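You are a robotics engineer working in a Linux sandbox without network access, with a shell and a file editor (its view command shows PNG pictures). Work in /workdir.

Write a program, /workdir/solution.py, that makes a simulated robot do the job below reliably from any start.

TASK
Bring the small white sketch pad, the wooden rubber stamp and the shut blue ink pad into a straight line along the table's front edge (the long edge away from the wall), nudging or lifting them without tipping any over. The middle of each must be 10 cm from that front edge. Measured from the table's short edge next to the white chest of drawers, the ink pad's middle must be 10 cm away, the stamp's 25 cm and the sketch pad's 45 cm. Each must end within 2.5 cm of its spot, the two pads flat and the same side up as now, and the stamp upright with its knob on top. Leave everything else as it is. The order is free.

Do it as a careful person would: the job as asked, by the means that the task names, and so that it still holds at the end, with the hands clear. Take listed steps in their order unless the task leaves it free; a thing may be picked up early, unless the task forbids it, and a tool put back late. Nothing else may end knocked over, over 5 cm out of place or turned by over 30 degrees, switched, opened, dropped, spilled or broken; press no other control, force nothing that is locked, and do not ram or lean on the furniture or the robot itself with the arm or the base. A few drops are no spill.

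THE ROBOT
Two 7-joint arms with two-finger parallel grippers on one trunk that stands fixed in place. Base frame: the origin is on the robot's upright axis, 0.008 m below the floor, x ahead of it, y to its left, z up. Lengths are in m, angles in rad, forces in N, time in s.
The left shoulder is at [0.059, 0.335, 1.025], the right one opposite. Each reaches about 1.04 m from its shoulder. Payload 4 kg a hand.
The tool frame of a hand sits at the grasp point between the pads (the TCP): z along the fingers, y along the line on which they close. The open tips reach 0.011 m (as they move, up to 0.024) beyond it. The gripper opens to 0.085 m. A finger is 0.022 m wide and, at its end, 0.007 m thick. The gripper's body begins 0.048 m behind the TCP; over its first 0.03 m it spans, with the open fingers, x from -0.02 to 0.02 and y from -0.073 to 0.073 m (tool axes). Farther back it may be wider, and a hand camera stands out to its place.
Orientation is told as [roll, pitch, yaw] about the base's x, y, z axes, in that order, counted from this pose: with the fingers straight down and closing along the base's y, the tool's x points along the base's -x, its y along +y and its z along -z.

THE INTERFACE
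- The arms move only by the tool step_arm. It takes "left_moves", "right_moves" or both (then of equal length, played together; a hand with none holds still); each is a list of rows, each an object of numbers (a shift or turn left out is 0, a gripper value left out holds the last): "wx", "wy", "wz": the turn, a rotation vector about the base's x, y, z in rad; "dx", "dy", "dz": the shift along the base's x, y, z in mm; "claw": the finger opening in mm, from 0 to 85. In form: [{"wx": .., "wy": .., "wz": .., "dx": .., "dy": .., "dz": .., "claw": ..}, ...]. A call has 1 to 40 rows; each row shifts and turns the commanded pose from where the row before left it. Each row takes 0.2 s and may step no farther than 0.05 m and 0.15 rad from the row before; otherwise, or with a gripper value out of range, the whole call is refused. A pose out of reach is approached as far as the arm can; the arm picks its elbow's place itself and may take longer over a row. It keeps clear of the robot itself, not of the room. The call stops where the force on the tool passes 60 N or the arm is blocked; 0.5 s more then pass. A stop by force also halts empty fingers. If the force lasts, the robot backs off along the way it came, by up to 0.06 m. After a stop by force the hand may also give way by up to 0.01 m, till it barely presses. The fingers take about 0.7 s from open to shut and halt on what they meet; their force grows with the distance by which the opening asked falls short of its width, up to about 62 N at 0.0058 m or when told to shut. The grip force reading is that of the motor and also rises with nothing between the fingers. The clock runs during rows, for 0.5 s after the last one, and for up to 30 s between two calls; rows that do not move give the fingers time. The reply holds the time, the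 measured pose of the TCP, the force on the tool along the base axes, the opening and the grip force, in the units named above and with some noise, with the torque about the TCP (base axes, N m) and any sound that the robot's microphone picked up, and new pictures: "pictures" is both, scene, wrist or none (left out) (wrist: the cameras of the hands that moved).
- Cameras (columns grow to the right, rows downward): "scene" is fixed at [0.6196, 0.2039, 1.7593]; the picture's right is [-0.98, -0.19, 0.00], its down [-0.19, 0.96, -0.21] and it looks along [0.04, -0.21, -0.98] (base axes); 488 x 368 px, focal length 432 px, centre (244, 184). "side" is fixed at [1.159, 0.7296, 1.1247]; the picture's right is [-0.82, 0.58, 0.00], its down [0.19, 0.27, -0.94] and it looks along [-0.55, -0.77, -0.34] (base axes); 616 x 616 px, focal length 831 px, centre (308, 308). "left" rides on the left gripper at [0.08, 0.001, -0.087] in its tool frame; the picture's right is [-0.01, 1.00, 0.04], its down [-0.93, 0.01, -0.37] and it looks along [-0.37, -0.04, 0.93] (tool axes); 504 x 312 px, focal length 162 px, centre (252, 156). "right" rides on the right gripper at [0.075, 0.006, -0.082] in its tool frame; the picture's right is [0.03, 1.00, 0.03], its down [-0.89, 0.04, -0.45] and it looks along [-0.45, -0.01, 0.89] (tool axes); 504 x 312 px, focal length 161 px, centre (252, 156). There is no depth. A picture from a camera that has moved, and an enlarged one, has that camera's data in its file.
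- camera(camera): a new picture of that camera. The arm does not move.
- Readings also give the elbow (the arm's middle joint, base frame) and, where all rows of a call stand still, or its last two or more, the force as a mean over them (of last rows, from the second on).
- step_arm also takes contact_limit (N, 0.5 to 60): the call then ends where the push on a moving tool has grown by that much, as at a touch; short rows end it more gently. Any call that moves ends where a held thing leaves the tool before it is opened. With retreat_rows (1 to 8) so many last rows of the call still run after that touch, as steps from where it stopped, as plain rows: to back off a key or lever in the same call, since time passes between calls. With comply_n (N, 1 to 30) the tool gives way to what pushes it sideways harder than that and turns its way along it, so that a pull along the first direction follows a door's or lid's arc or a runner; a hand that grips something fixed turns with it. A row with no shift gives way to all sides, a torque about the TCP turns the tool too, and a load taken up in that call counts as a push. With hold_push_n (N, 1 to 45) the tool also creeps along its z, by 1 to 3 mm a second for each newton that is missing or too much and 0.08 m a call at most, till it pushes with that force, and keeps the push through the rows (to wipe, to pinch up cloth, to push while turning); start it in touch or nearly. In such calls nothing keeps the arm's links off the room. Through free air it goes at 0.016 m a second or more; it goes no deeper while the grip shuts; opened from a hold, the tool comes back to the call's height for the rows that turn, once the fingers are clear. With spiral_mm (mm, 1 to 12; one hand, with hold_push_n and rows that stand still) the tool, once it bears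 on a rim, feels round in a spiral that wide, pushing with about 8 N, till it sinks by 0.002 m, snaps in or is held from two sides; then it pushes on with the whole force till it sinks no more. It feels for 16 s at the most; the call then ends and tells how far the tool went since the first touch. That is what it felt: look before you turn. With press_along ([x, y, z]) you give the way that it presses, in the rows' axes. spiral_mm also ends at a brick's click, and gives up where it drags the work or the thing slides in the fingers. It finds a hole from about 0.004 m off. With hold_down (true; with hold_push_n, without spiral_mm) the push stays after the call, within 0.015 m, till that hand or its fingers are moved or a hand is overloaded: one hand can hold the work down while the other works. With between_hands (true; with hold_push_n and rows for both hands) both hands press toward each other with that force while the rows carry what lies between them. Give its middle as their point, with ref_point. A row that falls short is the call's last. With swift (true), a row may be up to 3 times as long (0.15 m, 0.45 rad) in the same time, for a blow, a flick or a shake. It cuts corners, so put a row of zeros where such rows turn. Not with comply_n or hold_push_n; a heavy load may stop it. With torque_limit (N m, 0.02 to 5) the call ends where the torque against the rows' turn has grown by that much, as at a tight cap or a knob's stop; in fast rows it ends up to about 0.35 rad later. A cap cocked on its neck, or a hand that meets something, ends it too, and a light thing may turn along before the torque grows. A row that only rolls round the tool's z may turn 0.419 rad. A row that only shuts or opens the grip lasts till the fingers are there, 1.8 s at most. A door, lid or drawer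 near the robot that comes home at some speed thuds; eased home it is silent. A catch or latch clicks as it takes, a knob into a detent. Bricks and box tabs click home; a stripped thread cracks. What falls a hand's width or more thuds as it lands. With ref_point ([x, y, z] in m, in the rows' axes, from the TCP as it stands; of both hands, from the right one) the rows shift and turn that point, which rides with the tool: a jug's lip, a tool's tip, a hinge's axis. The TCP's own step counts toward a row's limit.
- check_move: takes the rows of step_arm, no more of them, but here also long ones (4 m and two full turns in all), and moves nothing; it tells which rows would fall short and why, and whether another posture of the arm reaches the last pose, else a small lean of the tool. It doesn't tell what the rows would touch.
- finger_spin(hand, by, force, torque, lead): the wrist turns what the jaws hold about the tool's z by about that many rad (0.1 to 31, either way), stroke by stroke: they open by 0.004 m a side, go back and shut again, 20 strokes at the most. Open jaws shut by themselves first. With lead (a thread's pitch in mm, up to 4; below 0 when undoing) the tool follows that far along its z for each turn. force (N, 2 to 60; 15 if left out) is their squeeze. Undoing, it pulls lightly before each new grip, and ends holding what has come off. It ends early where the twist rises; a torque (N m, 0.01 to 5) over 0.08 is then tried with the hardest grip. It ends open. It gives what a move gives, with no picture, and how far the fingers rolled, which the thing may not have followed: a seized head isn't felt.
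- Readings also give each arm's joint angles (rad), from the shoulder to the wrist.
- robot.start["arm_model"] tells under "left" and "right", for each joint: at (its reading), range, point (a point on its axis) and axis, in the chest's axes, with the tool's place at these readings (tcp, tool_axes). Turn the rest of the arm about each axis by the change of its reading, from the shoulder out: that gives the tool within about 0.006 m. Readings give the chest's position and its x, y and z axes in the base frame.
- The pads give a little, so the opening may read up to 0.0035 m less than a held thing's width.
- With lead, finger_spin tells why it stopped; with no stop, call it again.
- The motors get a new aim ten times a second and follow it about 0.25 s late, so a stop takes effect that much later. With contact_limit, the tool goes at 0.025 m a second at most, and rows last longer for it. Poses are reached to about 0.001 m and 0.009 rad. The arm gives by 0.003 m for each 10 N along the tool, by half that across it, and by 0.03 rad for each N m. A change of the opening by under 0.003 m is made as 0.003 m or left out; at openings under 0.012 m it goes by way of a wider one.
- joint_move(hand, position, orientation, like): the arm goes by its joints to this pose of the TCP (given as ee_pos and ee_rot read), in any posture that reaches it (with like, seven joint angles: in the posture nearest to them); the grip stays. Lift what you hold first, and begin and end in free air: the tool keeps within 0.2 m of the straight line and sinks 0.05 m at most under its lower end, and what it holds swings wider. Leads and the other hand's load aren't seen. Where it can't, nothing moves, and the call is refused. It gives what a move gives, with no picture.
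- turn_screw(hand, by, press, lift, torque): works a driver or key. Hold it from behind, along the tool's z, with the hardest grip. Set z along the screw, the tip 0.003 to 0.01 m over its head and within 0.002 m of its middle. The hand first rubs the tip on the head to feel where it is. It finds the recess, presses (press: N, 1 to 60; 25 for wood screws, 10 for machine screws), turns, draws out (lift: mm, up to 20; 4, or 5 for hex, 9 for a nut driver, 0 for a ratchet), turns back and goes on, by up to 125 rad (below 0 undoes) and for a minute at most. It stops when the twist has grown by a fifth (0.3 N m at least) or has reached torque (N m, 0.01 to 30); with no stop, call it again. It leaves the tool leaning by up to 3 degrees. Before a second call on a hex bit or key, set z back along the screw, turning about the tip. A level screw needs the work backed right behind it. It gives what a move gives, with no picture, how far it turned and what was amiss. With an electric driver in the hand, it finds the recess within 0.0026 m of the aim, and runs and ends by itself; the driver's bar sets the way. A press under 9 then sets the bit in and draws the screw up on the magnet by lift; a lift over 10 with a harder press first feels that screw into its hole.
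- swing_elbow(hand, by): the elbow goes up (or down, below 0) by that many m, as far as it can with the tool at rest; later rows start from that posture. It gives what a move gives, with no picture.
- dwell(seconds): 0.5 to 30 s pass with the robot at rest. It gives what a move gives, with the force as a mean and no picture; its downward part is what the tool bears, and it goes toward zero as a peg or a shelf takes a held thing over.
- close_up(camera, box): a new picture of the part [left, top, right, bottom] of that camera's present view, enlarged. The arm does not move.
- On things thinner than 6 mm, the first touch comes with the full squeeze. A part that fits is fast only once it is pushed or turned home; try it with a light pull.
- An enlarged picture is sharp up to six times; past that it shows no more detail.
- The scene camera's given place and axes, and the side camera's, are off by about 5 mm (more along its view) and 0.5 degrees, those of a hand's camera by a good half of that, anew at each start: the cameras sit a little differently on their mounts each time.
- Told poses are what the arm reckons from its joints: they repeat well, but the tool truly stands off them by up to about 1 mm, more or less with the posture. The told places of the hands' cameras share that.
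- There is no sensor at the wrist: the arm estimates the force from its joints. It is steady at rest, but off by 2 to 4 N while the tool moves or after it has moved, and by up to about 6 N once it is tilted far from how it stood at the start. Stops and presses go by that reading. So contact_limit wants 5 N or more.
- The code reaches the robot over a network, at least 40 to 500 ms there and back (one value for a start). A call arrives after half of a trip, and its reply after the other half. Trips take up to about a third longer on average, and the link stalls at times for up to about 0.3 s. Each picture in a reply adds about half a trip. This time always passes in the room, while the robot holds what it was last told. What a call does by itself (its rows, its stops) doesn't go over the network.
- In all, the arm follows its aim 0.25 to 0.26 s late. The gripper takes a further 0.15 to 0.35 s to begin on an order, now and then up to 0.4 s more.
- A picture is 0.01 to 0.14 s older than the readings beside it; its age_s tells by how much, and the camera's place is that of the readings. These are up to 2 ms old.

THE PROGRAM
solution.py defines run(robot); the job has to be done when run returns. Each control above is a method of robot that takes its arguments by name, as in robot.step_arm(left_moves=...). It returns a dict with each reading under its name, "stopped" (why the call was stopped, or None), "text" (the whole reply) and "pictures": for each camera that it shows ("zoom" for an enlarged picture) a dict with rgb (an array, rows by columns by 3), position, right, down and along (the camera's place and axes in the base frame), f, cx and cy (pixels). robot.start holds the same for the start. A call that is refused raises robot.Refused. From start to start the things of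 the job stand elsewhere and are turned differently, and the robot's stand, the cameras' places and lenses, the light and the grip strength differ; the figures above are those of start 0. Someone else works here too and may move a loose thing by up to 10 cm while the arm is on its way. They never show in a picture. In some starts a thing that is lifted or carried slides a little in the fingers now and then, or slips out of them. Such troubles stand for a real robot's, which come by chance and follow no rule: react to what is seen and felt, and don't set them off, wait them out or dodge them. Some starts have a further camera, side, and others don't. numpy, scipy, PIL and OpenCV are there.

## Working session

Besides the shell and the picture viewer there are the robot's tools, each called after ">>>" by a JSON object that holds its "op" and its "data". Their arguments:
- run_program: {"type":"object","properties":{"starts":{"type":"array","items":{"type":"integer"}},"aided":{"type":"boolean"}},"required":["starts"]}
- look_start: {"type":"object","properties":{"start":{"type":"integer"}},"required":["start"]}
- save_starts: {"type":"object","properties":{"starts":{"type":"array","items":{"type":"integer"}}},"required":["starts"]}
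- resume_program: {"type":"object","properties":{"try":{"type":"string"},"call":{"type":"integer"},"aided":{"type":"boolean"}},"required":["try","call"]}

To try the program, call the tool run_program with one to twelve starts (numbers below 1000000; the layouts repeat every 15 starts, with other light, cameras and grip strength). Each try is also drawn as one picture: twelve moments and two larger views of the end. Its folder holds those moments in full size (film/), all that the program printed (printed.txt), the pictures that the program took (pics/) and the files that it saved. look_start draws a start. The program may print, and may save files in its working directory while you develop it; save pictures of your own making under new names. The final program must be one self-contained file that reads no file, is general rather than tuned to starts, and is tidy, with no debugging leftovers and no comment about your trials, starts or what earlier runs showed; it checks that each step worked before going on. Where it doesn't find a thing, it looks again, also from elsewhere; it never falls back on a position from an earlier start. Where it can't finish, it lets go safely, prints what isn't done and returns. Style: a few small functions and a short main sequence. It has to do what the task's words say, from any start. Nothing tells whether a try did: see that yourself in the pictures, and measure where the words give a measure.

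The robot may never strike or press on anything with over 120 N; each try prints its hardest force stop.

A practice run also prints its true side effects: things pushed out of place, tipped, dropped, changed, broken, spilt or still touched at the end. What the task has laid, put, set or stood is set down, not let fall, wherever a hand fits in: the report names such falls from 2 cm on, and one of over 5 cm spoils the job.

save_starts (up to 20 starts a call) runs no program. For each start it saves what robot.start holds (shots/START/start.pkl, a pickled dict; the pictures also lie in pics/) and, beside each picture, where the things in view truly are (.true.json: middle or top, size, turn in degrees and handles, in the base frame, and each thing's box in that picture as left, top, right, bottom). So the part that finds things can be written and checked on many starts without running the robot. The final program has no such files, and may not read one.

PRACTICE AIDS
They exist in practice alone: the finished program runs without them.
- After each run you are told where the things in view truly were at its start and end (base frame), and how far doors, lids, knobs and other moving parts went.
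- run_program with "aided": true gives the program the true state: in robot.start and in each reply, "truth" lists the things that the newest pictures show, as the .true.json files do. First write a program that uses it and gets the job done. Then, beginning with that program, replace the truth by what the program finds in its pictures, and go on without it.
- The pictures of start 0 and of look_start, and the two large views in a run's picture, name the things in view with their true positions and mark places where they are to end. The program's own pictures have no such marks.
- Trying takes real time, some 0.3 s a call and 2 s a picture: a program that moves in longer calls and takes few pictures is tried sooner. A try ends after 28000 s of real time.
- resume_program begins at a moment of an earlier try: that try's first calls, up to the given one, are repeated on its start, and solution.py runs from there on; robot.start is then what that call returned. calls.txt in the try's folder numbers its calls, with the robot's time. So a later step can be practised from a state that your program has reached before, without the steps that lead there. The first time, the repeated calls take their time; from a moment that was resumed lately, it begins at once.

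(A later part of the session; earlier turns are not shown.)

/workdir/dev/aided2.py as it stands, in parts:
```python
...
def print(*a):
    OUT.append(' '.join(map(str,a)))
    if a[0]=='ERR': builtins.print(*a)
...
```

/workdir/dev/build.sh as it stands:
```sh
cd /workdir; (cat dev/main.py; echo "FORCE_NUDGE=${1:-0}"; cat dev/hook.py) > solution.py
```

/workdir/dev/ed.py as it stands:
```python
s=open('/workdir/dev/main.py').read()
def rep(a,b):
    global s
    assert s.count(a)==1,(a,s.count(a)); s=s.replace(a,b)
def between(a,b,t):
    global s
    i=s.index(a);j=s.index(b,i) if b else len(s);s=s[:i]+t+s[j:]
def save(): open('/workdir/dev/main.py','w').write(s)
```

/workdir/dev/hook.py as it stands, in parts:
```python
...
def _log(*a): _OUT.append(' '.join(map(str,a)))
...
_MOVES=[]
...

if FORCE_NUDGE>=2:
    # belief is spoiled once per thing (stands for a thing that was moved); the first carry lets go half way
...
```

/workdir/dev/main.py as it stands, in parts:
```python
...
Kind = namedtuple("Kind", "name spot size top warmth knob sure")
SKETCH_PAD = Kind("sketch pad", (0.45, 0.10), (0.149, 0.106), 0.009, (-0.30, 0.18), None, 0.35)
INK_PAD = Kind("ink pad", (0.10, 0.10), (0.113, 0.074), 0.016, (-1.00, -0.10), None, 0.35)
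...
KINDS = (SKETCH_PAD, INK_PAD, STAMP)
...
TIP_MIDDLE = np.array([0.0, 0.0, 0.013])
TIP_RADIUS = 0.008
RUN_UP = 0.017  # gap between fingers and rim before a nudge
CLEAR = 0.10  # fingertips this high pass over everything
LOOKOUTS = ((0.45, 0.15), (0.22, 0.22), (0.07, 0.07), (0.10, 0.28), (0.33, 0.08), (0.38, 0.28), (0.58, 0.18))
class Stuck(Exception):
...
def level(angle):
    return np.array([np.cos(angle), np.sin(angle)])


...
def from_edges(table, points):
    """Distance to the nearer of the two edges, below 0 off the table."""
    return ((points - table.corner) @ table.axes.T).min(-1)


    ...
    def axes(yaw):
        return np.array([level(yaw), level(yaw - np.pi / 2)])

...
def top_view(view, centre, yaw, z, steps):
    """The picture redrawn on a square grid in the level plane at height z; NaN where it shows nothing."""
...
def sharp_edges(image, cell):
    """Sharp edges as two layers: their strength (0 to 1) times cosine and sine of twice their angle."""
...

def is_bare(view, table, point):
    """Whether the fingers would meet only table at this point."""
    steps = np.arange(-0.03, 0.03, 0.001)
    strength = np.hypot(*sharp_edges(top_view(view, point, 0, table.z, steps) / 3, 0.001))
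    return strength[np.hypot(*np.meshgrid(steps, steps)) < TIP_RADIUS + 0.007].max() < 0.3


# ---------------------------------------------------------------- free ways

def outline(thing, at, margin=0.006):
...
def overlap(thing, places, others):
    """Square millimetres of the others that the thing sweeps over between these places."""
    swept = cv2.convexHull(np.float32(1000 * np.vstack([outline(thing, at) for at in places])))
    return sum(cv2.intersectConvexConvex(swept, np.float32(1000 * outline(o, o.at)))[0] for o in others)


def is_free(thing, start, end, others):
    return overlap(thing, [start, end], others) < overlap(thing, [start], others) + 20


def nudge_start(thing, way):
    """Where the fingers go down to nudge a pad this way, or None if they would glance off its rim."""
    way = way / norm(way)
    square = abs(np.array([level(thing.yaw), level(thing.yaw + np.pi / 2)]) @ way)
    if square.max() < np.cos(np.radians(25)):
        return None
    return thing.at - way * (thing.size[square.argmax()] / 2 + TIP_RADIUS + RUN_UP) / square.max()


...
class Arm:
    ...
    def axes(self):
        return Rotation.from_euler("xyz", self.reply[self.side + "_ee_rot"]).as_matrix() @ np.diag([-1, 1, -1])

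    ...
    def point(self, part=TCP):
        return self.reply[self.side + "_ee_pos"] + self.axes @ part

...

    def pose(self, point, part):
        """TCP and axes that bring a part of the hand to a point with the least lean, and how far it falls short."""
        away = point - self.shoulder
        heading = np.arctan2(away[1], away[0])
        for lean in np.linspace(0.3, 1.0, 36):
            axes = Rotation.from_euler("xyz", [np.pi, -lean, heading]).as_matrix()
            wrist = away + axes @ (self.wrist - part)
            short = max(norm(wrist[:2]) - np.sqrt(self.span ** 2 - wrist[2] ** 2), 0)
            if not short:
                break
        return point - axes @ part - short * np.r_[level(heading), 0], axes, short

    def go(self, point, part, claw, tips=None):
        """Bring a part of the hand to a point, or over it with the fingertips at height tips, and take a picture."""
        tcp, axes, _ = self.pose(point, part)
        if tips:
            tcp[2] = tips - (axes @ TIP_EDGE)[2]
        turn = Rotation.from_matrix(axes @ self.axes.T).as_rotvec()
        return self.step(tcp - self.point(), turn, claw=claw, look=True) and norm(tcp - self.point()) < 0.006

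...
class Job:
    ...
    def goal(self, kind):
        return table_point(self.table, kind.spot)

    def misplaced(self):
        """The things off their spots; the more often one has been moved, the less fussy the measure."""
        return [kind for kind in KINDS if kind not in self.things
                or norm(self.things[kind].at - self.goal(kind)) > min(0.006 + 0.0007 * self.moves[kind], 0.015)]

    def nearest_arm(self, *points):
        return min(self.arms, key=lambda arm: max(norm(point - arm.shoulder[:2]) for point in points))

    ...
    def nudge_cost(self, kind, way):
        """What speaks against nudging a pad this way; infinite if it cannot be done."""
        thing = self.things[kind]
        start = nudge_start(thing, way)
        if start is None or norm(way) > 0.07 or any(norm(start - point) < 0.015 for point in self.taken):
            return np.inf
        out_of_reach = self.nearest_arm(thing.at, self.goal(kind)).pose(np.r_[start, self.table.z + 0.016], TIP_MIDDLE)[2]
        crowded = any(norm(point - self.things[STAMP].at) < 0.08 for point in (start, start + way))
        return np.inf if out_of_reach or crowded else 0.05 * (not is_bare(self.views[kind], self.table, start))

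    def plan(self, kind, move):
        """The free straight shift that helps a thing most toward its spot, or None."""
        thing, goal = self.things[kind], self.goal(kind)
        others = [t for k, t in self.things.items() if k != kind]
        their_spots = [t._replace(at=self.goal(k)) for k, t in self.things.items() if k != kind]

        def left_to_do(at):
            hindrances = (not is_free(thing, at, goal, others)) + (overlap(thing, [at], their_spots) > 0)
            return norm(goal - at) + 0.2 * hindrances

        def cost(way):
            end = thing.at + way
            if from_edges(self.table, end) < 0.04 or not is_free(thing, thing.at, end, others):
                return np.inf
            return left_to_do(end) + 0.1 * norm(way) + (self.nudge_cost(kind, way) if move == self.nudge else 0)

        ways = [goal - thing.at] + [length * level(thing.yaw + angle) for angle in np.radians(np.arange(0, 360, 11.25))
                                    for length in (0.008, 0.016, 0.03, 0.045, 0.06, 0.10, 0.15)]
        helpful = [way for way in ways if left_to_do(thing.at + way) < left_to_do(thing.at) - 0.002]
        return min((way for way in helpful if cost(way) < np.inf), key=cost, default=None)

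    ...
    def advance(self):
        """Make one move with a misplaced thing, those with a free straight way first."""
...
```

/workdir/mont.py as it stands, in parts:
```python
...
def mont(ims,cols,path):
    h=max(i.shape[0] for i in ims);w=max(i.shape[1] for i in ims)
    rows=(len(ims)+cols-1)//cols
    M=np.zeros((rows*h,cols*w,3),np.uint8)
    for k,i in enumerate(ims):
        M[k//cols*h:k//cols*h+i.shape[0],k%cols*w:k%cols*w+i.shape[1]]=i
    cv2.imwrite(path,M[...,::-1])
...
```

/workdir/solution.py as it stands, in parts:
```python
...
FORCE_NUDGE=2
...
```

>>> {"op": "run_program", "data": {"starts": [45,46,47,49,51,53,57,59]}}

```text
start 45: the program ran to its end; ended at 218 s after 88 calls; force stops 0; side effects: none; picture: runs/010_start45/film.png
truly, at the start (base frame, m): sketch pad middle [0.936, 0.199, 0.775], turned -108.0 degrees; table front strip top [1.038, 0.369, 0.771], turned -133.0 degrees; rubber stamp middle [0.788, -0.074, 0.81], turned -163.0 degrees; ink pad middle [0.655, -0.205, 0.778], turned -103.0 degrees; ink pad lid middle [0.655, -0.205, 0.786], turned to -0.0 degrees (shut 0.0, open 178.0)
truly, at the end (base frame, m): sketch pad middle [0.809, 0.161, 0.775], turned -104.0 degrees; table front strip top [1.038, 0.369, 0.771], turned -133.0 degrees; rubber stamp middle [0.67, 0.01, 0.81], turned -169.0 degrees; ink pad middle [0.566, -0.099, 0.778], turned -102.0 degrees; ink pad lid middle [0.566, -0.099, 0.786], turned to -0.0 degrees (shut 0.0, open 178.0)
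truly, parts that move: ink pad lid turns from 0 (shut) to 178 (open) degrees: -0 at the start, -0 to -0 on the way, -0 at the end; notebook cover turns from 0 (shut) to 182 (open) degrees: 181.6 at the start, 181.6 to 181.6 on the way, 181.6 at the end
fake40x1 sl:skex3 fake73x1 sl:inkx2 fake23x1 ca:rubx2 slipx1 ca:rubx1

start 46: the program ran to its end; ended at 220 s after 80 calls; force stops 0; side effects: none; picture: runs/010_start46/film.png
truly, at the start (base frame, m): sketch pad middle [0.806, 0.15, 0.755], turned -108.0 degrees; table front strip top [0.973, 0.392, 0.75], turned -133.0 degrees; rubber stamp middle [0.688, -0.014, 0.789], turned -163.0 degrees; ink pad middle [0.559, -0.16, 0.757], turned -103.0 degrees; ink pad lid middle [0.559, -0.16, 0.764], turned to -0.0 degrees (shut 0.0, open 178.0); ruler middle [0.825, -0.308, 0.752], turned -16.0 degrees; graphite pencil middle [0.826, -0.152, 0.754], turned -49.0 degrees
truly, at the end (base frame, m): sketch pad middle [0.75, 0.188, 0.755], turned -108.0 degrees; rubber stamp middle [0.616, 0.042, 0.789], turned -162.0 degrees; ink pad middle [0.513, -0.068, 0.757], turned -103.0 degrees; ink pad lid middle [0.513, -0.068, 0.764], turned to -0.0 degrees (shut 0.0, open 178.0)
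truly, parts that move: ink pad lid turns from 0 (shut) to 178 (open) degrees: -0 at the start, -0 to -0 on the way, -0 at the end
fake48x1 sl:skex2 fake66x1 sl:inkx2 fake32x1 ca:rubx2 slipx1 ca:rubx1

start 47: the program ran to its end; ended at 193 s after 80 calls; force stops 0; side effects: none; picture: runs/010_start47/film.png
truly, at the start (base frame, m): sketch pad middle [0.794, 0.092, 0.776], turned -112.0 degrees; table front strip top [0.996, 0.36, 0.772], turned -137.0 degrees; rubber stamp middle [0.683, -0.1, 0.811], turned -167.0 degrees; ink pad middle [0.572, -0.176, 0.778], turned -107.0 degrees; ink pad lid middle [0.572, -0.176, 0.786], turned to -0.0 degrees (shut 0.0, open 178.0); ruler middle [0.782, -0.333, 0.773], turned -66.0 degrees; graphite pencil middle [0.806, -0.18, 0.775], turned -53.0 degrees
truly, at the end (base frame, m): sketch pad middle [0.747, 0.165, 0.776], turned -112.0 degrees; rubber stamp middle [0.606, 0.028, 0.811], turned -178.0 degrees; ink pad middle [0.493, -0.073, 0.778], turned -107.0 degrees; ink pad lid middle [0.493, -0.073, 0.786], turned to -0.0 degrees (shut 0.0, open 178.0); ruler middle [0.782, -0.333, 0.773], turned -66.0 degrees
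truly, parts that move: ink pad lid turns from 0 (shut) to 178 (open) degrees: -0 at the start, -0 to -0 on the way, -0 at the end
fake49x1 sl:skex2 fake64x1 sl:inkx2 fake75x1 ca:rubx2 slipx1 ca:rubx1

start 49: the program ran to its end; ended at 199 s after 79 calls; force stops 0; side effects: none; picture: runs/010_start49/film.png
truly, at the start (base frame, m): sketch pad middle [0.72, 0.131, 0.751], turned -108.0 degrees; table front strip top [0.939, 0.407, 0.747], turned -133.0 degrees; rubber stamp middle [0.635, -0.039, 0.786], turned -163.0 degrees; ink pad middle [0.531, -0.156, 0.753], turned -103.0 degrees; ink pad lid middle [0.531, -0.156, 0.761], turned to -0.0 degrees (shut 0.0, open 178.0); ruler middle [0.744, -0.28, 0.748], turned -73.0 degrees; graphite pencil middle [0.795, -0.138, 0.75], turned -49.0 degrees
truly, at the end (base frame, m): sketch pad middle [0.72, 0.199, 0.751], turned -115.0 degrees; rubber stamp middle [0.584, 0.054, 0.786], turned -174.0 degrees; ink pad middle [0.481, -0.054, 0.753], turned -102.0 degrees; ink pad lid middle [0.481, -0.054, 0.761], turned to -0.0 degrees (shut 0.0, open 178.0); ruler middle [0.744, -0.28, 0.748], turned -73.0 degrees
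truly, parts that move: ink pad lid turns from 0 (shut) to 178 (open) degrees: -0 at the start, -0 to -0 on the way, -0 at the end
fake63x1 sl:skex2 fake85x1 sl:inkx2 fake38x1 ca:rubx2 slipx1 ca:rubx1

start 51: the program ran to its end; ended at 189 s after 79 calls; force stops 0; side effects: none; picture: runs/010_start51/film.png
truly, at the start (base frame, m): sketch pad middle [0.885, 0.316, 0.77], turned -103.0 degrees; table front strip top [0.96, 0.503, 0.766], turned -128.0 degrees; rubber stamp middle [0.747, 0.048, 0.806], turned -158.0 degrees; ink pad middle [0.647, -0.054, 0.772], turned -98.0 degrees; ink pad lid middle [0.647, -0.054, 0.78], turned to -0.0 degrees (shut 0.0, open 178.0); ruler middle [0.847, -0.222, 0.767], turned -23.0 degrees; graphite pencil middle [0.854, -0.061, 0.769], turned -44.0 degrees
truly, at the end (base frame, m): sketch pad middle [0.747, 0.276, 0.77], turned -103.0 degrees; table front strip top [0.96, 0.503, 0.766], turned -128.0 degrees; rubber stamp middle [0.624, 0.118, 0.806], turned -159.0 degrees; ink pad middle [0.529, 0.002, 0.772], turned -98.0 degrees; ink pad lid middle [0.529, 0.002, 0.78], turned to -0.0 degrees (shut 0.0, open 178.0)
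truly, parts that move: ink pad lid turns from 0 (shut) to 178 (open) degrees: -0 at the start, -0 to -0 on the way, -0 at the end
fake98x1 sl:skex2 fake72x1 sl:inkx2 fake40x1 ca:rubx2 slipx1 ca:rubx1

start 53: the program ran to its end; ended at 216 s after 87 calls; force stops 0; side effects: none; picture: runs/010_start53/film.png
truly, at the start (base frame, m): sketch pad middle [0.825, 0.05, 0.749], turned -115.0 degrees; table front strip top [1.022, 0.273, 0.745], turned -140.0 degrees; rubber stamp middle [0.719, -0.07, 0.784], turned -170.0 degrees; ink pad middle [0.6, -0.194, 0.752], turned -110.0 degrees; ink pad lid middle [0.6, -0.194, 0.76], turned to -0.0 degrees (shut 0.0, open 178.0); graphite pencil middle [0.807, -0.247, 0.748], turned -56.0 degrees; ruler middle [0.783, -0.434, 0.746], turned -23.0 degrees
truly, at the end (base frame, m): sketch pad middle [0.781, 0.097, 0.749], turned -116.0 degrees; rubber stamp middle [0.624, -0.028, 0.784], turned -167.0 degrees; ink pad middle [0.508, -0.123, 0.752], turned -109.0 degrees; ink pad lid middle [0.508, -0.123, 0.76], turned to -0.0 degrees (shut 0.0, open 178.0)
truly, parts that move: ink pad lid turns from 0 (shut) to 178 (open) degrees: -0 at the start, -0 to -0 on the way, -0 at the end
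fake54x1 sl:skex2 nu:skex2 fake66x1 sl:inkx2 fake27x1 ca:rubx2 slipx1 ca:rubx1

start 57: the program ran to its end; ended at 268 s after 112 calls; force stops 0; side effects: none; picture: runs/010_start57/film.png
truly, at the start (base frame, m): sketch pad middle [0.799, 0.068, 0.746], turned -109.0 degrees; table front strip top [1.022, 0.335, 0.742], turned -134.0 degrees; rubber stamp middle [0.747, -0.091, 0.78], turned -164.0 degrees; ink pad middle [0.621, -0.2, 0.748], turned -104.0 degrees; ink pad lid middle [0.621, -0.2, 0.756], turned to -0.0 degrees (shut 0.0, open 178.0)
truly, at the end (base frame, m): sketch pad middle [0.795, 0.137, 0.746], turned -125.0 degrees; table front strip top [1.022, 0.335, 0.742], turned -134.0 degrees; rubber stamp middle [0.656, -0.004, 0.78], turned -164.0 degrees; ink pad middle [0.556, -0.114, 0.748], turned -114.0 degrees; ink pad lid middle [0.556, -0.114, 0.756], turned to -0.0 degrees (shut 0.0, open 178.0)
truly, parts that move: ink pad lid turns from 0 (shut) to 178 (open) degrees: -0 at the start, -0 to -0 on the way, -0 at the end
fake64x1 sl:skex2 fake74x1 sl:inkx2 nu:inkx6 fake76x1 ca:rubx2 slipx1 ca:rubx1

start 59: the program ran to its end; ended at 235 s after 83 calls; force stops 0; side effects: none; picture: runs/010_start59/film.png
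truly, at the start (base frame, m): sketch pad middle [0.948, 0.146, 0.745], turned -115.0 degrees; table front strip top [1.04, 0.286, 0.74], turned -140.0 degrees; rubber stamp middle [0.831, -0.031, 0.779], turned -170.0 degrees; ink pad middle [0.62, -0.191, 0.747], turned -110.0 degrees; ink pad lid middle [0.62, -0.191, 0.754], turned to -0.0 degrees (shut 0.0, open 178.0); ruler middle [0.778, -0.423, 0.742], turned -34.0 degrees; graphite pencil middle [0.827, -0.226, 0.744], turned -56.0 degrees
truly, at the end (base frame, m): sketch pad middle [0.809, 0.12, 0.745], turned -117.0 degrees; table front strip top [1.04, 0.286, 0.74], turned -140.0 degrees; rubber stamp middle [0.653, -0.012, 0.779], turned -178.0 degrees; ink pad middle [0.537, -0.106, 0.747], turned -110.0 degrees; ink pad lid middle [0.537, -0.106, 0.755], turned to -0.0 degrees (shut 0.0, open 178.0)
truly, parts that move: ink pad lid turns from 0 (shut) to 178 (open) degrees: -0 at the start, -0 to -0 on the way, -0 at the end; notebook cover turns from 0 (shut) to 182 (open) degrees: 181.6 at the start, 181.6 to 181.6 on the way, 181.6 at the end
fake53x1 sl:skex2 fake93x1 sl:inkx2 fake69x1 ca:rubx2 slipx1 ca:rubx1
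```

```bash
cd /workdir && for s in 57 45 46 59; do echo "== $s"; grep -E "NUDGE|SLIDE|CARRY|search|FAKE|track" runs/010_start$s/out.txt | tail -n +10 | cut -c1-62 | awk '{ if ($1=="track") {n++; if (n<=1) print} else {n=0; print} }'; done; awk '/FAKE slip/{f=1} f{print}' runs/010_start59/out.txt | cut -c1-150
```

```text
== 57
   search sketch pad sc 0.74 at [0.803 0.069] yaw -20 size [14
FAKE sketch pad [-0.051  0.039]
SLIDE sketch pad [0.047 0.03 ]
   track sketch pad sc 0.39 at [0.768 0.082] yaw -20 size [149
   search sketch pad sc 0.76 at [0.802 0.07 ] yaw -20 size [14
   search sketch pad sc 0.74 at [0.802 0.069] yaw -20 size [14
SLIDE sketch pad [-0.004  0.069]
   track sketch pad sc 0.57 at [0.802 0.069] yaw -20 size [149
   search sketch pad sc 0.77 at [0.798 0.138] yaw -35 size [14
   search ink pad sc 0.67 at [ 0.623 -0.202] yaw 76 size [107.
FAKE ink pad [-0.007  0.073]
SLIDE ink pad [-0.063  0.017]
   track ink pad None
   search ink pad sc 0.70 at [ 0.623 -0.202] yaw 76 size [106.
   search ink pad sc 0.66 at [ 0.623 -0.201] yaw 76 size [106.
SLIDE ink pad [-0.07  0.09]
   track ink pad sc 0.60 at [ 0.621 -0.202] yaw 75 size [106. 
   search ink pad sc 0.66 at [ 0.622 -0.201] yaw 75 size [107.
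NUDGE ink pad [-0.048  0.037]
   search ink pad sc 0.62 at [ 0.571 -0.177] yaw 72 size [106.
NUDGE ink pad [-0.046  0.039]
   search ink pad sc 0.60 at [ 0.516 -0.15 ] yaw 71 size [106.
NUDGE ink pad [ 0.015 -0.005]
   search ink pad sc 0.58 at [ 0.533 -0.156] yaw 71 size [106.
NUDGE ink pad [-0.012  0.011]
   search ink pad sc 0.56 at [ 0.513 -0.146] yaw 69 size [106.
NUDGE ink pad [0.031 0.033]
   search ink pad sc 0.70 at [ 0.539 -0.109] yaw 64 size [107.
NUDGE ink pad [ 0.013 -0.003]
   search ink pad sc 0.69 at [ 0.558 -0.115] yaw 66 size [106.
   search rubber stamp sc 0.34 at [ 0.749 -0.092] yaw 16 size 
FAKE rubber stamp [-0.07  -0.029]
CARRY rubber stamp [-0.02   0.117]
   track rubber stamp None
   search rubber stamp sc 0.33 at [ 0.753 -0.091] yaw 17 size 
   search rubber stamp sc 0.37 at [ 0.749 -0.093] yaw 15 size 
CARRY rubber stamp [-0.091  0.089]
   track rubber stamp sc 0.35 at [ 0.75  -0.093] yaw 16 size [
FAKE slip
   search rubber stamp sc 0.35 at [ 0.715 -0.058] yaw 16 size 
CARRY rubber stamp [-0.057  0.054]
   track rubber stamp sc 0.37 at [ 0.716 -0.059] yaw 16 size [
   search rubber stamp sc 0.34 at [ 0.659 -0.005] yaw 16 size 
   search ink pad sc 0.68 at [ 0.558 -0.114] yaw 66 size [106.
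   search sketch pad sc 0.77 at [0.798 0.139] yaw -35 size [14
== 45
   search sketch pad sc 0.77 at [0.933 0.197] yaw -18 size [15
FAKE sketch pad [ 0.032 -0.025]
SLIDE sketch pad [-0.158 -0.014]
   track sketch pad sc 0.42 at [0.931 0.198] yaw -17 size [155
   search sketch pad sc 0.41 at [0.944 0.194] yaw -18 size [12
SLIDE sketch pad [-0.138 -0.035]
   track sketch pad sc 0.62 at [0.944 0.193] yaw -18 size [128
   search sketch pad sc 0.73 at [0.794 0.16 ] yaw -14 size [15
SLIDE sketch pad [ 0.012 -0.001]
   track sketch pad sc 0.75 at [0.793 0.16 ] yaw -14 size [155
   search sketch pad sc 0.72 at [0.806 0.159] yaw -15 size [15
   search ink pad sc 0.62 at [ 0.657 -0.204] yaw 77 size [123.
FAKE ink pad [-0.002  0.073]
SLIDE ink pad [-0.086  0.032]
   track ink pad None
   search ink pad sc 0.60 at [ 0.657 -0.205] yaw 78 size [123.
   search ink pad sc 0.60 at [ 0.657 -0.205] yaw 77 size [123.
SLIDE ink pad [-0.088  0.105]
   track ink pad sc 0.46 at [ 0.656 -0.204] yaw 77 size [123. 
   search ink pad sc 0.62 at [ 0.568 -0.098] yaw 79 size [123.
   search rubber stamp sc 0.27 at [ 0.79  -0.073] yaw 17 size 
FAKE rubber stamp [-0.022  0.008]
CARRY rubber stamp [-0.098  0.076]
   track rubber stamp sc 0.38 at [ 0.79  -0.073] yaw 17 size [
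   search rubber stamp sc 0.29 at [ 0.79  -0.073] yaw 17 size 
CARRY rubber stamp [-0.119  0.084]
FAKE slip
   search rubber stamp sc 0.31 at [ 0.75  -0.037] yaw 12 size 
CARRY rubber stamp [-0.079  0.048]
   search rubber stamp sc 0.30 at [0.666 0.009] yaw 11 size [6
   search ink pad sc 0.62 at [ 0.568 -0.098] yaw 79 size [123.
   search sketch pad sc 0.74 at [0.806 0.159] yaw -15 size [15
== 46
   search sketch pad sc 0.75 at [0.808 0.15 ] yaw -18 size [14
FAKE sketch pad [-0.016 -0.045]
SLIDE sketch pad [-0.039  0.082]
   track sketch pad sc 0.32 at [0.804 0.139] yaw -18 size [149
   search sketch pad sc 0.82 at [0.808 0.15 ] yaw -18 size [14
   search sketch pad sc 0.78 at [0.807 0.15 ] yaw -18 size [14
SLIDE sketch pad [-0.055  0.037]
   track sketch pad sc 0.63 at [0.808 0.15 ] yaw -18 size [149
   search sketch pad sc 0.76 at [0.751 0.188] yaw -18 size [14
   search ink pad sc 0.59 at [ 0.559 -0.161] yaw 77 size [117.
FAKE ink pad [-0.063  0.022]
SLIDE ink pad [0.018 0.07 ]
   track ink pad sc 0.26 at [ 0.529 -0.154] yaw 78 size [117. 
   search ink pad sc 0.67 at [ 0.559 -0.161] yaw 77 size [117.
   search ink pad sc 0.60 at [ 0.559 -0.161] yaw 77 size [117.
SLIDE ink pad [-0.045  0.092]
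   track ink pad sc 0.57 at [ 0.559 -0.161] yaw 77 size [117. 
   search ink pad sc 0.66 at [ 0.513 -0.07 ] yaw 78 size [117.
   search rubber stamp sc 0.34 at [ 0.688 -0.015] yaw 17 size 
FAKE rubber stamp [-0.021  0.025]
CARRY rubber stamp [-0.051  0.031]
   track rubber stamp sc 0.44 at [ 0.689 -0.013] yaw 16 size [
   search rubber stamp sc 0.27 at [ 0.689 -0.014] yaw 15 size 
   search rubber stamp sc 0.30 at [ 0.688 -0.015] yaw 21 size 
CARRY rubber stamp [-0.071  0.055]
   track rubber stamp sc 0.34 at [ 0.688 -0.013] yaw 17 size [
FAKE slip
   search rubber stamp sc 0.36 at [0.658 0.007] yaw 19 size [6
CARRY rubber stamp [-0.041  0.034]
   track rubber stamp sc 0.42 at [0.658 0.008] yaw 14 size [62
   search rubber stamp sc 0.37 at [0.618 0.042] yaw 18 size [6
   search ink pad sc 0.66 at [ 0.513 -0.069] yaw 77 size [117.
   search sketch pad sc 0.76 at [0.751 0.188] yaw -18 size [14
== 59
   search sketch pad sc 0.70 at [0.949 0.144] yaw -25 size [14
FAKE sketch pad [ 0.018 -0.05 ]
SLIDE sketch pad [-0.157  0.025]
   track sketch pad sc 0.28 at [0.991 0.124] yaw -26 size [149
   search sketch pad sc 0.27 at [0.965 0.149] yaw 64 size [128
   search sketch pad sc 0.71 at [0.948 0.144] yaw -25 size [14
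SLIDE sketch pad [-0.139 -0.025]
   track sketch pad sc 0.53 at [0.948 0.144] yaw -25 size [149
   search sketch pad sc 0.65 at [0.811 0.117] yaw -27 size [14
   search ink pad sc 0.65 at [ 0.623 -0.192] yaw 70 size [114.
FAKE ink pad [-0.003  0.093]
SLIDE ink pad [-0.079 -0.007]
   track ink pad None
   search ink pad sc 0.64 at [ 0.624 -0.191] yaw 70 size [114.
   search ink pad sc 0.65 at [ 0.624 -0.192] yaw 70 size [114.
SLIDE ink pad [-0.083  0.086]
   track ink pad sc 0.47 at [ 0.624 -0.192] yaw 70 size [114. 
   search ink pad sc 0.66 at [ 0.54  -0.106] yaw 70 size [114.
   search rubber stamp sc 0.39 at [ 0.835 -0.031] yaw 10 size 
FAKE rubber stamp [0.014 0.068]
CARRY rubber stamp [-0.193 -0.046]
   track rubber stamp None
   search rubber stamp sc 0.26 at [ 0.832 -0.032] yaw 10 size 
   search rubber stamp sc 0.38 at [ 0.835 -0.031] yaw 10 size 
CARRY rubber stamp [-0.179  0.022]
   track rubber stamp sc 0.47 at [ 0.835 -0.03 ] yaw 9 size [6
FAKE slip
   search rubber stamp sc 0.37 at [ 0.771 -0.021] yaw 4 size [
CARRY rubber stamp [-0.115  0.011]
   track rubber stamp sc 0.41 at [ 0.772 -0.02 ] yaw 3 size [5
   search rubber stamp sc 0.38 at [ 0.656 -0.012] yaw 2 size [
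   search ink pad sc 0.66 at [ 0.541 -0.106] yaw 70 size [114.
   search sketch pad sc 0.68 at [0.81  0.117] yaw -27 size [14
FAKE slip
   t=184.4 r [  0   0 -18] tip [ 0.7632 -0.0222  0.7924] lean 0.41 F [1.7, -1.3, 1.4] w 0.0308 stopped in row 4 (right hand): the force on the tool ch
   t=185.7 r [0 0 0] tip [ 0.7628 -0.0222  0.7924] lean 0.41 F [1.1, -0.9, 1.0] w 0.0367 
   t=187.7 r [0 0 0] tip [ 0.7628 -0.0223  0.7921] lean 0.41 F [1.1, -1.0, 1.0] w 0.0853 
   t=189.2 r [ 0  0 49] tip [ 0.7621 -0.0226  0.8403] lean 0.41 F [1.1, -0.8, -0.4] w 0.0853 
   t=190.8 r [-47 -27  40] tip [ 0.7128 -0.0501  0.8808] lean 0.30 F [0.9, -1.2, 0.6] w 0.0853 
   search rubber stamp sc 0.37 at [ 0.771 -0.021] yaw 4 size [59. 29.]
CARRY rubber stamp [-0.115  0.011]
   t=194.0 r [ 55  28 -40] tip [ 0.7678 -0.0228  0.8405] lean 0.30 F [-0.2, -2.1, 0.9] w 0.0853 
   track rubber stamp sc 0.41 at [ 0.772 -0.02 ] yaw 3 size [59. 29.]
   t=196.9 r [  0   0 -44] tip [ 0.7678 -0.0227  0.7969] lean 0.30 F [0.9, -0.8, 2.2] w 0.0853 
   t=199.9 r [  0   0 -20] tip [ 0.7678 -0.0226  0.7751] lean 0.30 F [1.2, -1.9, 1.7] w 0.0853 
   t=201.4 r [0 0 0] tip [ 0.7678 -0.0225  0.7756] lean 0.30 F [1.2, -1.9, 1.7] w 0.0853 
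   track rubber stamp sc 0.42 at [ 0.773 -0.02 ] yaw 3 size [59. 29.]
   t=203.8 r [0 0 0] tip [ 0.7678 -0.0225  0.7756] lean 0.30 F [1.1, -2.0, 1.6] w 0.0416 
   t=206.1 r [0 0 0] tip [ 0.7678 -0.0226  0.7758] lean 0.30 F [1.2, -1.9, 1.6] w 0.0305 
   t=207.3 r [ 0  0 15] tip [ 0.7677 -0.0225  0.7909] lean 0.30 F [0.4, -1.3, -0.2] w 0.0305 
   t=210.6 r [-115   11    0] tip [ 0.652  -0.0124  0.7905] lean 0.30 F [1.9, -1.3, 0.7] w 0.0305 
   t=213.1 r [  0   0 -16] tip [ 0.6527 -0.0116  0.7759] lean 0.30 F [0.6, 0.1, 3.4] w 0.0305 
   t=214.5 r [0 0 0] tip [ 0.6527 -0.0116  0.7748] lean 0.30 F [0.8, -0.4, 1.2] w 0.0365 
   t=216.2 r [0 0 0] tip [ 0.6528 -0.0115  0.7751] lean 0.30 F [0.7, -0.3, 1.2] w 0.0853 
   t=217.8 r [ 0  0 66] tip [ 0.6526 -0.0116  0.8401] lean 0.30 F [1.1, -2.0, 0.9] w 0.0853 
   t=219.4 r [-46 -31  40] tip [ 0.6071 -0.0435  0.8806] lean 0.30 F [1.4, -0.1, 0.5] w 0.0853 
   search rubber stamp sc 0.38 at [ 0.656 -0.012] yaw 2 size [61. 29.]
   t=222.9 r [-116  -92    0] tip [ 0.4905 -0.1352  0.8808] lean 0.30 F [1.3, -0.6, -0.6] w 0.0853 
   search ink pad sc 0.66 at [ 0.541 -0.106] yaw 70 size [114.  69.]
   t=226.8 r [ -56 -201  148] tip [ 0.4344 -0.3345  1.0287] lean 0.30 F [0.3, -0.8, 0.2] w 0.0853 
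   t=230.3 l [ 318 -201 -149] tip [0.7534 0.1351 0.8795] lean 0.30 F [0.2, 0.6, -1.7] w 0.0853 
   search sketch pad sc 0.68 at [0.81  0.117] yaw -27 size [149. 106.]
   t=235.0 l [-318  201  149] tip [0.4357 0.3353 1.0286] lean 0.30 F [-0.4, -0.3, -1.8] w 0.0853 
TABLE Table(corner=array([ 0.40015969, -0.09351713]), axes=array([[ 0.76625717,  0.642534  ],
       [ 0.642534  , -0.76625717]]), z=np.float64(0.7407249179818213)) [array([0.809, 0.119]), array([ 0.541, -0.106]), array([ 0.656, -0.01 ])]
```

View /workdir/runs/010_start57/film.png

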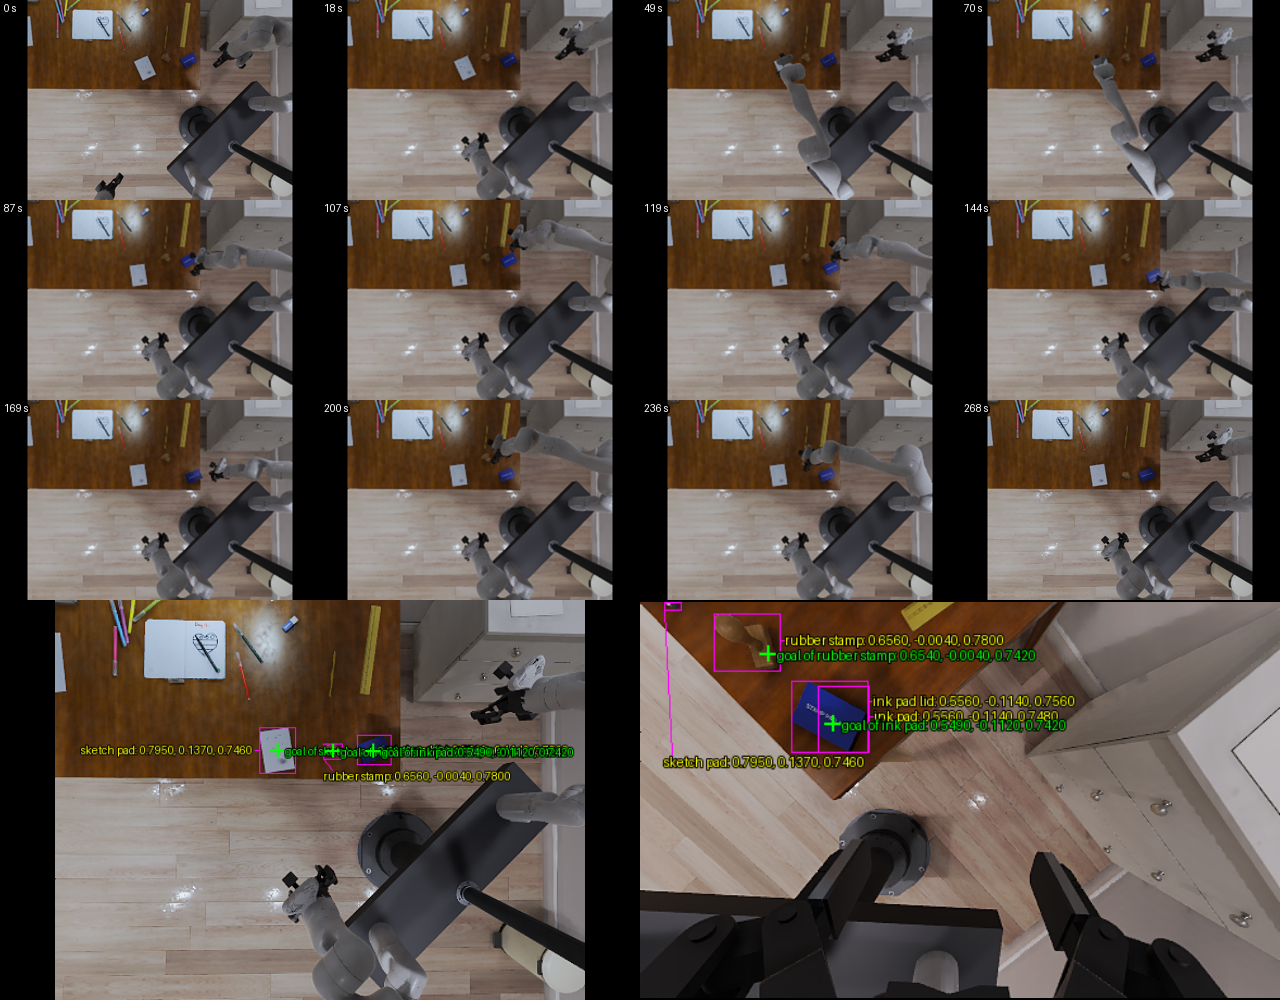

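```bash
cd /workdir && awk '/FAKE sketch/{f=1} f{print; n++} n>9{exit}' runs/010_start45/out.txt | cut -c1-150; awk '/FAKE sketch/{f=1} f{print; n++} n>9{exit}' runs/010_start59/out.txt | cut -c1-150; ls runs/010_start45/pics | grep png | head -20 | tr '\n' ' '; cat mont.py; head -24 runs/010_start45/calls.txt | cut -c1-100
```

```text
FAKE sketch pad [ 0.032 -0.025]
SLIDE sketch pad [-0.158 -0.014]
   t=53.6 l [ 55 -23 -32] tip [0.9635 0.172  0.8702] lean 0.68 F [2.4, 1.2, -1.0] w 0.0 
   track sketch pad sc 0.42 at [0.931 0.198] yaw -17 size [155. 110.]
   t=55.1 l [-3 -5 28] tip [0.9619 0.1678 0.898 ] lean 0.72 F [1.4, 2.0, -0.2] w 0.0852 
   search sketch pad sc 0.41 at [0.944 0.194] yaw -18 size [128. 109.]
SLIDE sketch pad [-0.138 -0.035]
   t=58.7 l [-15  26 -27] tip [0.9443 0.1933 0.8716] lean 0.60 F [1.5, 0.3, 0.7] w 0.0 
   track sketch pad sc 0.62 at [0.944 0.193] yaw -18 size [128. 109.]
   t=62.9 l [  0   0 -84] tip [0.9445 0.1934 0.7883] lean 0.60 F [3.0, 2.0, -1.2] w 0.0 
FAKE sketch pad [ 0.018 -0.05 ]
SLIDE sketch pad [-0.157  0.025]
   t=57.2 l [ 25 -53 -27] tip [0.9671 0.0932 0.8412] lean 0.76 F [-1.0, 2.4, -0.9] w 0.0 
   track sketch pad sc 0.28 at [0.991 0.124] yaw -26 size [149. 106.]
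   t=58.9 l [14 -1 26] tip [0.9826 0.0915 0.8669] lean 0.84 F [1.6, 1.0, -1.7] w 0.0788 
   search sketch pad sc 0.27 at [0.965 0.149] yaw 64 size [128. 120.]
   t=61.9 l [-16  59   1] tip [0.9644 0.1511 0.8676] lean 0.73 F [0.1, -0.5, -0.9] w 0.0853 
   search sketch pad sc 0.71 at [0.948 0.144] yaw -25 size [149. 106.]
SLIDE sketch pad [-0.139 -0.025]
   t=65.6 l [-14  -7 -26] tip [0.9471 0.1446 0.8408] lean 0.64 F [0.3, -0.5, -1.1] w 0.0 
000_left.png 000_right.png 000_scene.png 000_side.png 001_left.png 003_right.png 005_left.png 006_left.png 008_right.png 009_right.png 011_right.png 013_left.png 018_left.png 020_left.png 021_left.png 022_left.png 027_left.png 028_left.png 029_left.png 030_left.png import sys,pickle,numpy as np,cv2
def mont(ims,cols,path):
    h=max(i.shape[0] for i in ims);w=max(i.shape[1] for i in ims)
    rows=(len(ims)+cols-1)//cols
    M=np.zeros((rows*h,cols*w,3),np.uint8)
    for k,i in enumerate(ims):
        M[k//cols*h:k//cols*h+i.shape[0],k%cols*w:k%cols*w+i.shape[1]]=i
    cv2.imwrite(path,M[...,::-1])
if __name__=='__main__':
    cam=sys.argv[1]; ss=range(int(sys.argv[2]),int(sys.argv[3]))
    ims=[]
    for s in ss:
        d=pickle.load(open(f'shots/{s}/start.pkl','rb'))
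        if cam not in d['pictures']: continue
        i=np.ascontiguousarray(d['pictures'][cam]['rgb']).copy()
        cv2.putText(i,str(s),(5,20),0,0.7,(0,255,0),2); ims.append(i)
    mont(ims,int(sys.argv[4]),sys.argv[5])
1 5.6 s step_arm
2 11.2 s step_arm
3 14.7 s step_arm
4 18.0 s step_arm
5 20.8 s step_arm
6 23.0 s step_arm
7 36.2 s step_arm
8 39.2 s step_arm
9 43.8 s step_arm
10 45.9 s step_arm
11 47.7 s step_arm
12 50.1 s step_arm
13 53.6 s step_arm
14 55.1 s step_arm
15 58.7 s step_arm
16 62.9 s step_arm
17 65.1 s step_arm
18 66.5 s step_arm
19 68.3 s step_arm
20 70.0 s step_arm
21 71.8 s step_arm
22 73.6 s step_arm
23 75.3 s step_arm
24 77.1 s step_arm
```

```bash
cd /workdir && python3 - <<'EOF'
from mont import mont
import glob,numpy as np
from PIL import Image
ims=[]
for s in (45,59):
    fs=sorted(glob.glob(f'runs/010_start{s}/pics/0[12]*_left.png'))
    print(fs)
    for f in fs[1:5]: ims.append(np.array(Image.open(f).convert('RGB')))
mont(ims,2,'dev/far.png')
EOF
```

```text
['runs/010_start45/pics/013_left.png', 'runs/010_start45/pics/018_left.png', 'runs/010_start45/pics/020_left.png', 'runs/010_start45/pics/021_left.png', 'runs/010_start45/pics/022_left.png', 'runs/010_start45/pics/027_left.png', 'runs/010_start45/pics/028_left.png', 'runs/010_start45/pics/029_left.png']
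['runs/010_start59/pics/013_left.png', 'runs/010_start59/pics/018_left.png', 'runs/010_start59/pics/020_left.png', 'runs/010_start59/pics/021_left.png', 'runs/010_start59/pics/022_left.png', 'runs/010_start59/pics/024_left.png', 'runs/010_start59/pics/028_left.png', 'runs/010_start59/pics/029_left.png']
```

View /workdir/dev/far.png

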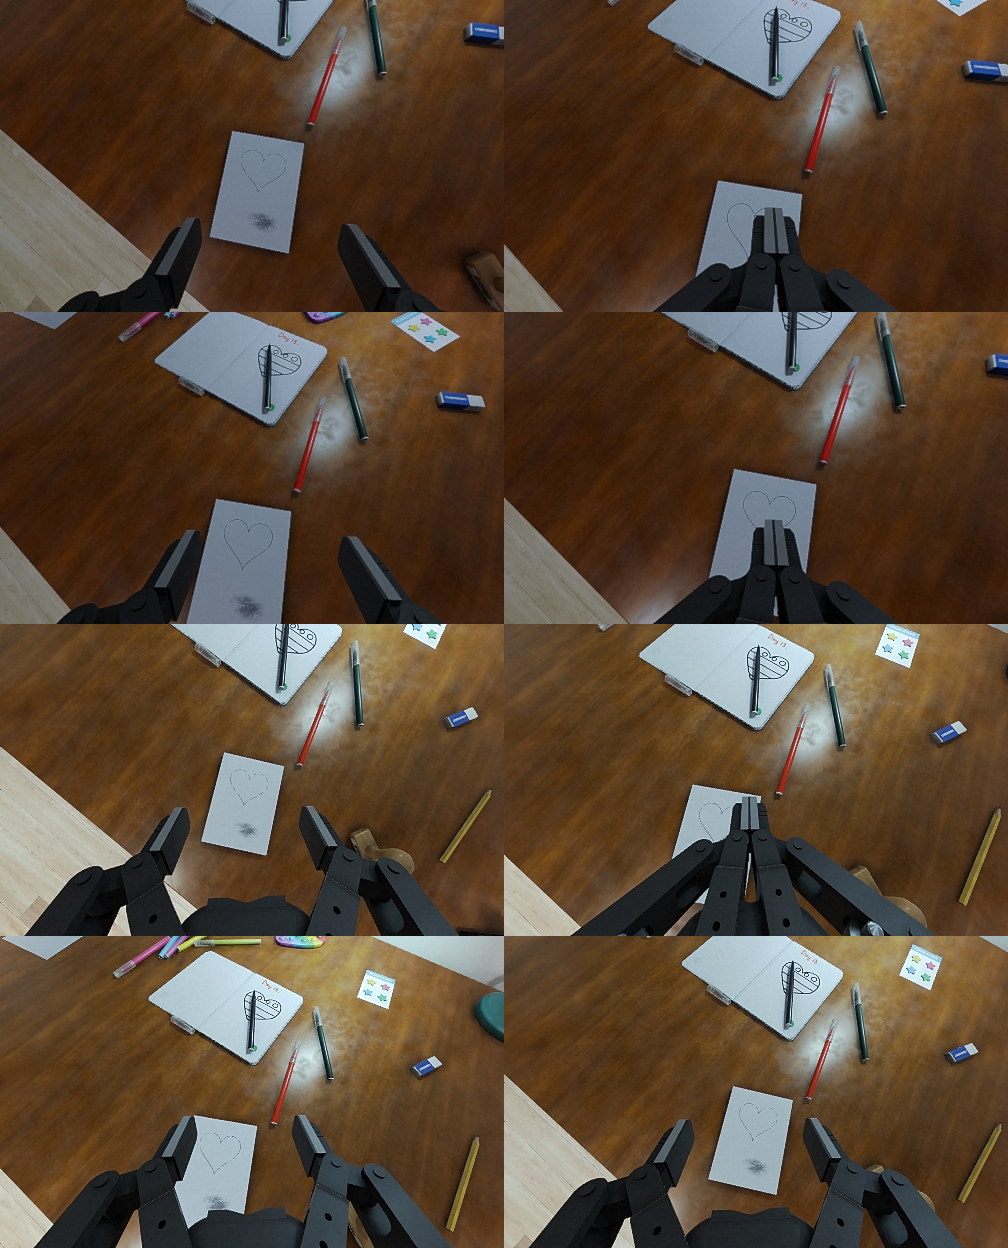

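```bash
cd /workdir/dev && python3 - <<'EOF'
from ed import *
rep('(-0.30, 0.18), None, 0.35)','(-0.30, 0.18), None, 0.42)')
rep("def pose(self, point, part):","def pose(self, point, part, most_lean=WORK_LEAN):")
rep("np.linspace(0.3, 1.0, 36)","np.linspace(0.3, most_lean, 36)")
rep("""        tcp, axes, _ = self.pose(point, part)
        if tips:""","""        tcp, axes, _ = self.pose(point, part, WORK_LEAN if tips else LOOK_LEAN)
        if tips:""")
rep("CLEAR = 0.10 ","WORK_LEAN, LOOK_LEAN = 1.0, 0.5  # leaning more, the hand camera loses sight of what is below it\nCLEAR = 0.10 ")
rep("np.cos(np.radians(25))","np.cos(np.radians(15))")
between("def is_bare(","# ---------------------------------------------------------------- free ways",'''def is_bare(view, table, point):
    """Whether the fingers would meet only table, or air, at this point."""
    steps = np.arange(-0.03, 0.03, 0.001)
    shifts = np.dstack(np.meshgrid(steps, steps))
    below = (norm(shifts, axis=2) < TIP_RADIUS + 0.007) & (from_edges(table, point + shifts) > 0.01)
    return np.all(np.hypot(*sharp_edges(top_view(view, point, 0, table.z, steps) / 3, 0.001))[below] < 0.3)


''')
rep('''    def nearest_arm(self''','''    def others(self, kind):
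        """The other things as obstacles; the tall stamp counts as a square, to leave room for the hand."""
        return {k: t._replace(size=t.size[[0, 0]]) if k.knob else t for k, t in self.things.items() if k != kind}

    def nearest_arm(self''')
rep("""        thing, goal = self.things[kind], self.goal(kind)
        others = [t for k, t in self.things.items() if k != kind]
        their_spots = [t._replace(at=self.goal(k)) for k, t in self.things.items() if k != kind]
""","""        thing, goal, others = self.things[kind], self.goal(kind), self.others(kind).values()
        their_spots = [t._replace(at=self.goal(k)) for k, t in self.others(kind).items()]
""")
rep("""            others = [t for k, t in self.things.items() if k != kind]
            return not is_free(self.things[kind], self.things[kind].at, self.goal(kind), others)
""","""            return overlap(self.things[kind], [self.things[kind].at, self.goal(kind)], self.others(kind).values()) > 0
""")
rep("""        out_of_reach = self.nearest_arm(thing.at, self.goal(kind)).pose(np.r_[start, self.table.z + 0.016], TIP_MIDDLE)[2]
""","""        arm = self.nearest_arm(thing.at, self.goal(kind))
        out_of_reach = arm.pose(np.r_[start, self.table.z + 0.016], TIP_MIDDLE)[2]
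""")
save()
EOF
sed -i 's/^if FORCE_NUDGE>=2:/if FORCE_NUDGE in (2,3):/' hook.py
cat >> hook.py <<'EOF'

if FORCE_NUDGE>=4:
    # set-up: things are first brought to random places up to 10 cm away, then the belief is put back
    _sv=Job.survey
    def _sv2(self):
        _sv(self);rng=np.random.default_rng();old=dict(self.things);st=set(self.stubborn);self.stubborn=set()
        tg={k:t.at for k,t in old.items()}
        for k in KINDS:
            for _ in range(200):
                p=old[k].at+rng.uniform(0.07,0.1)*level(rng.uniform(0,6.28));uv=(p-self.table.corner)@self.table.axes.T
                v0=((old[k].at-self.table.corner)@self.table.axes.T)[1]
                if uv.min()>0.045 and uv[1]<max(v0,0.28 if k.knob else 0.22) and overlap(old[k],[old[k].at,p],[t._replace(at=tg[j]) for j,t in self.others(k).items()])==0:
                    tg[k]=p;break
        self.goal=lambda k:tg[k]
        for k in KINDS:self.moves[k]=20
        for _ in range(10):
            if not self.misplaced():break
            self.advance()
        del self.goal
        _MOVES.append('|'+str([np.round(100*(t.at-self.table.corner)@self.table.axes.T).astype(int).tolist() for t in self.things.values()])+'|');_log('FAKE set-up done')
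        self.things=old;self.views.clear();self.moves.clear();self.stubborn=st;self.taken=[]
    Job.survey=_sv2
EOF
cd .. && sh dev/build.sh 4 && python3 -c "import solution" && awk 'length>120' dev/main.py
```

```text
(no output)
```

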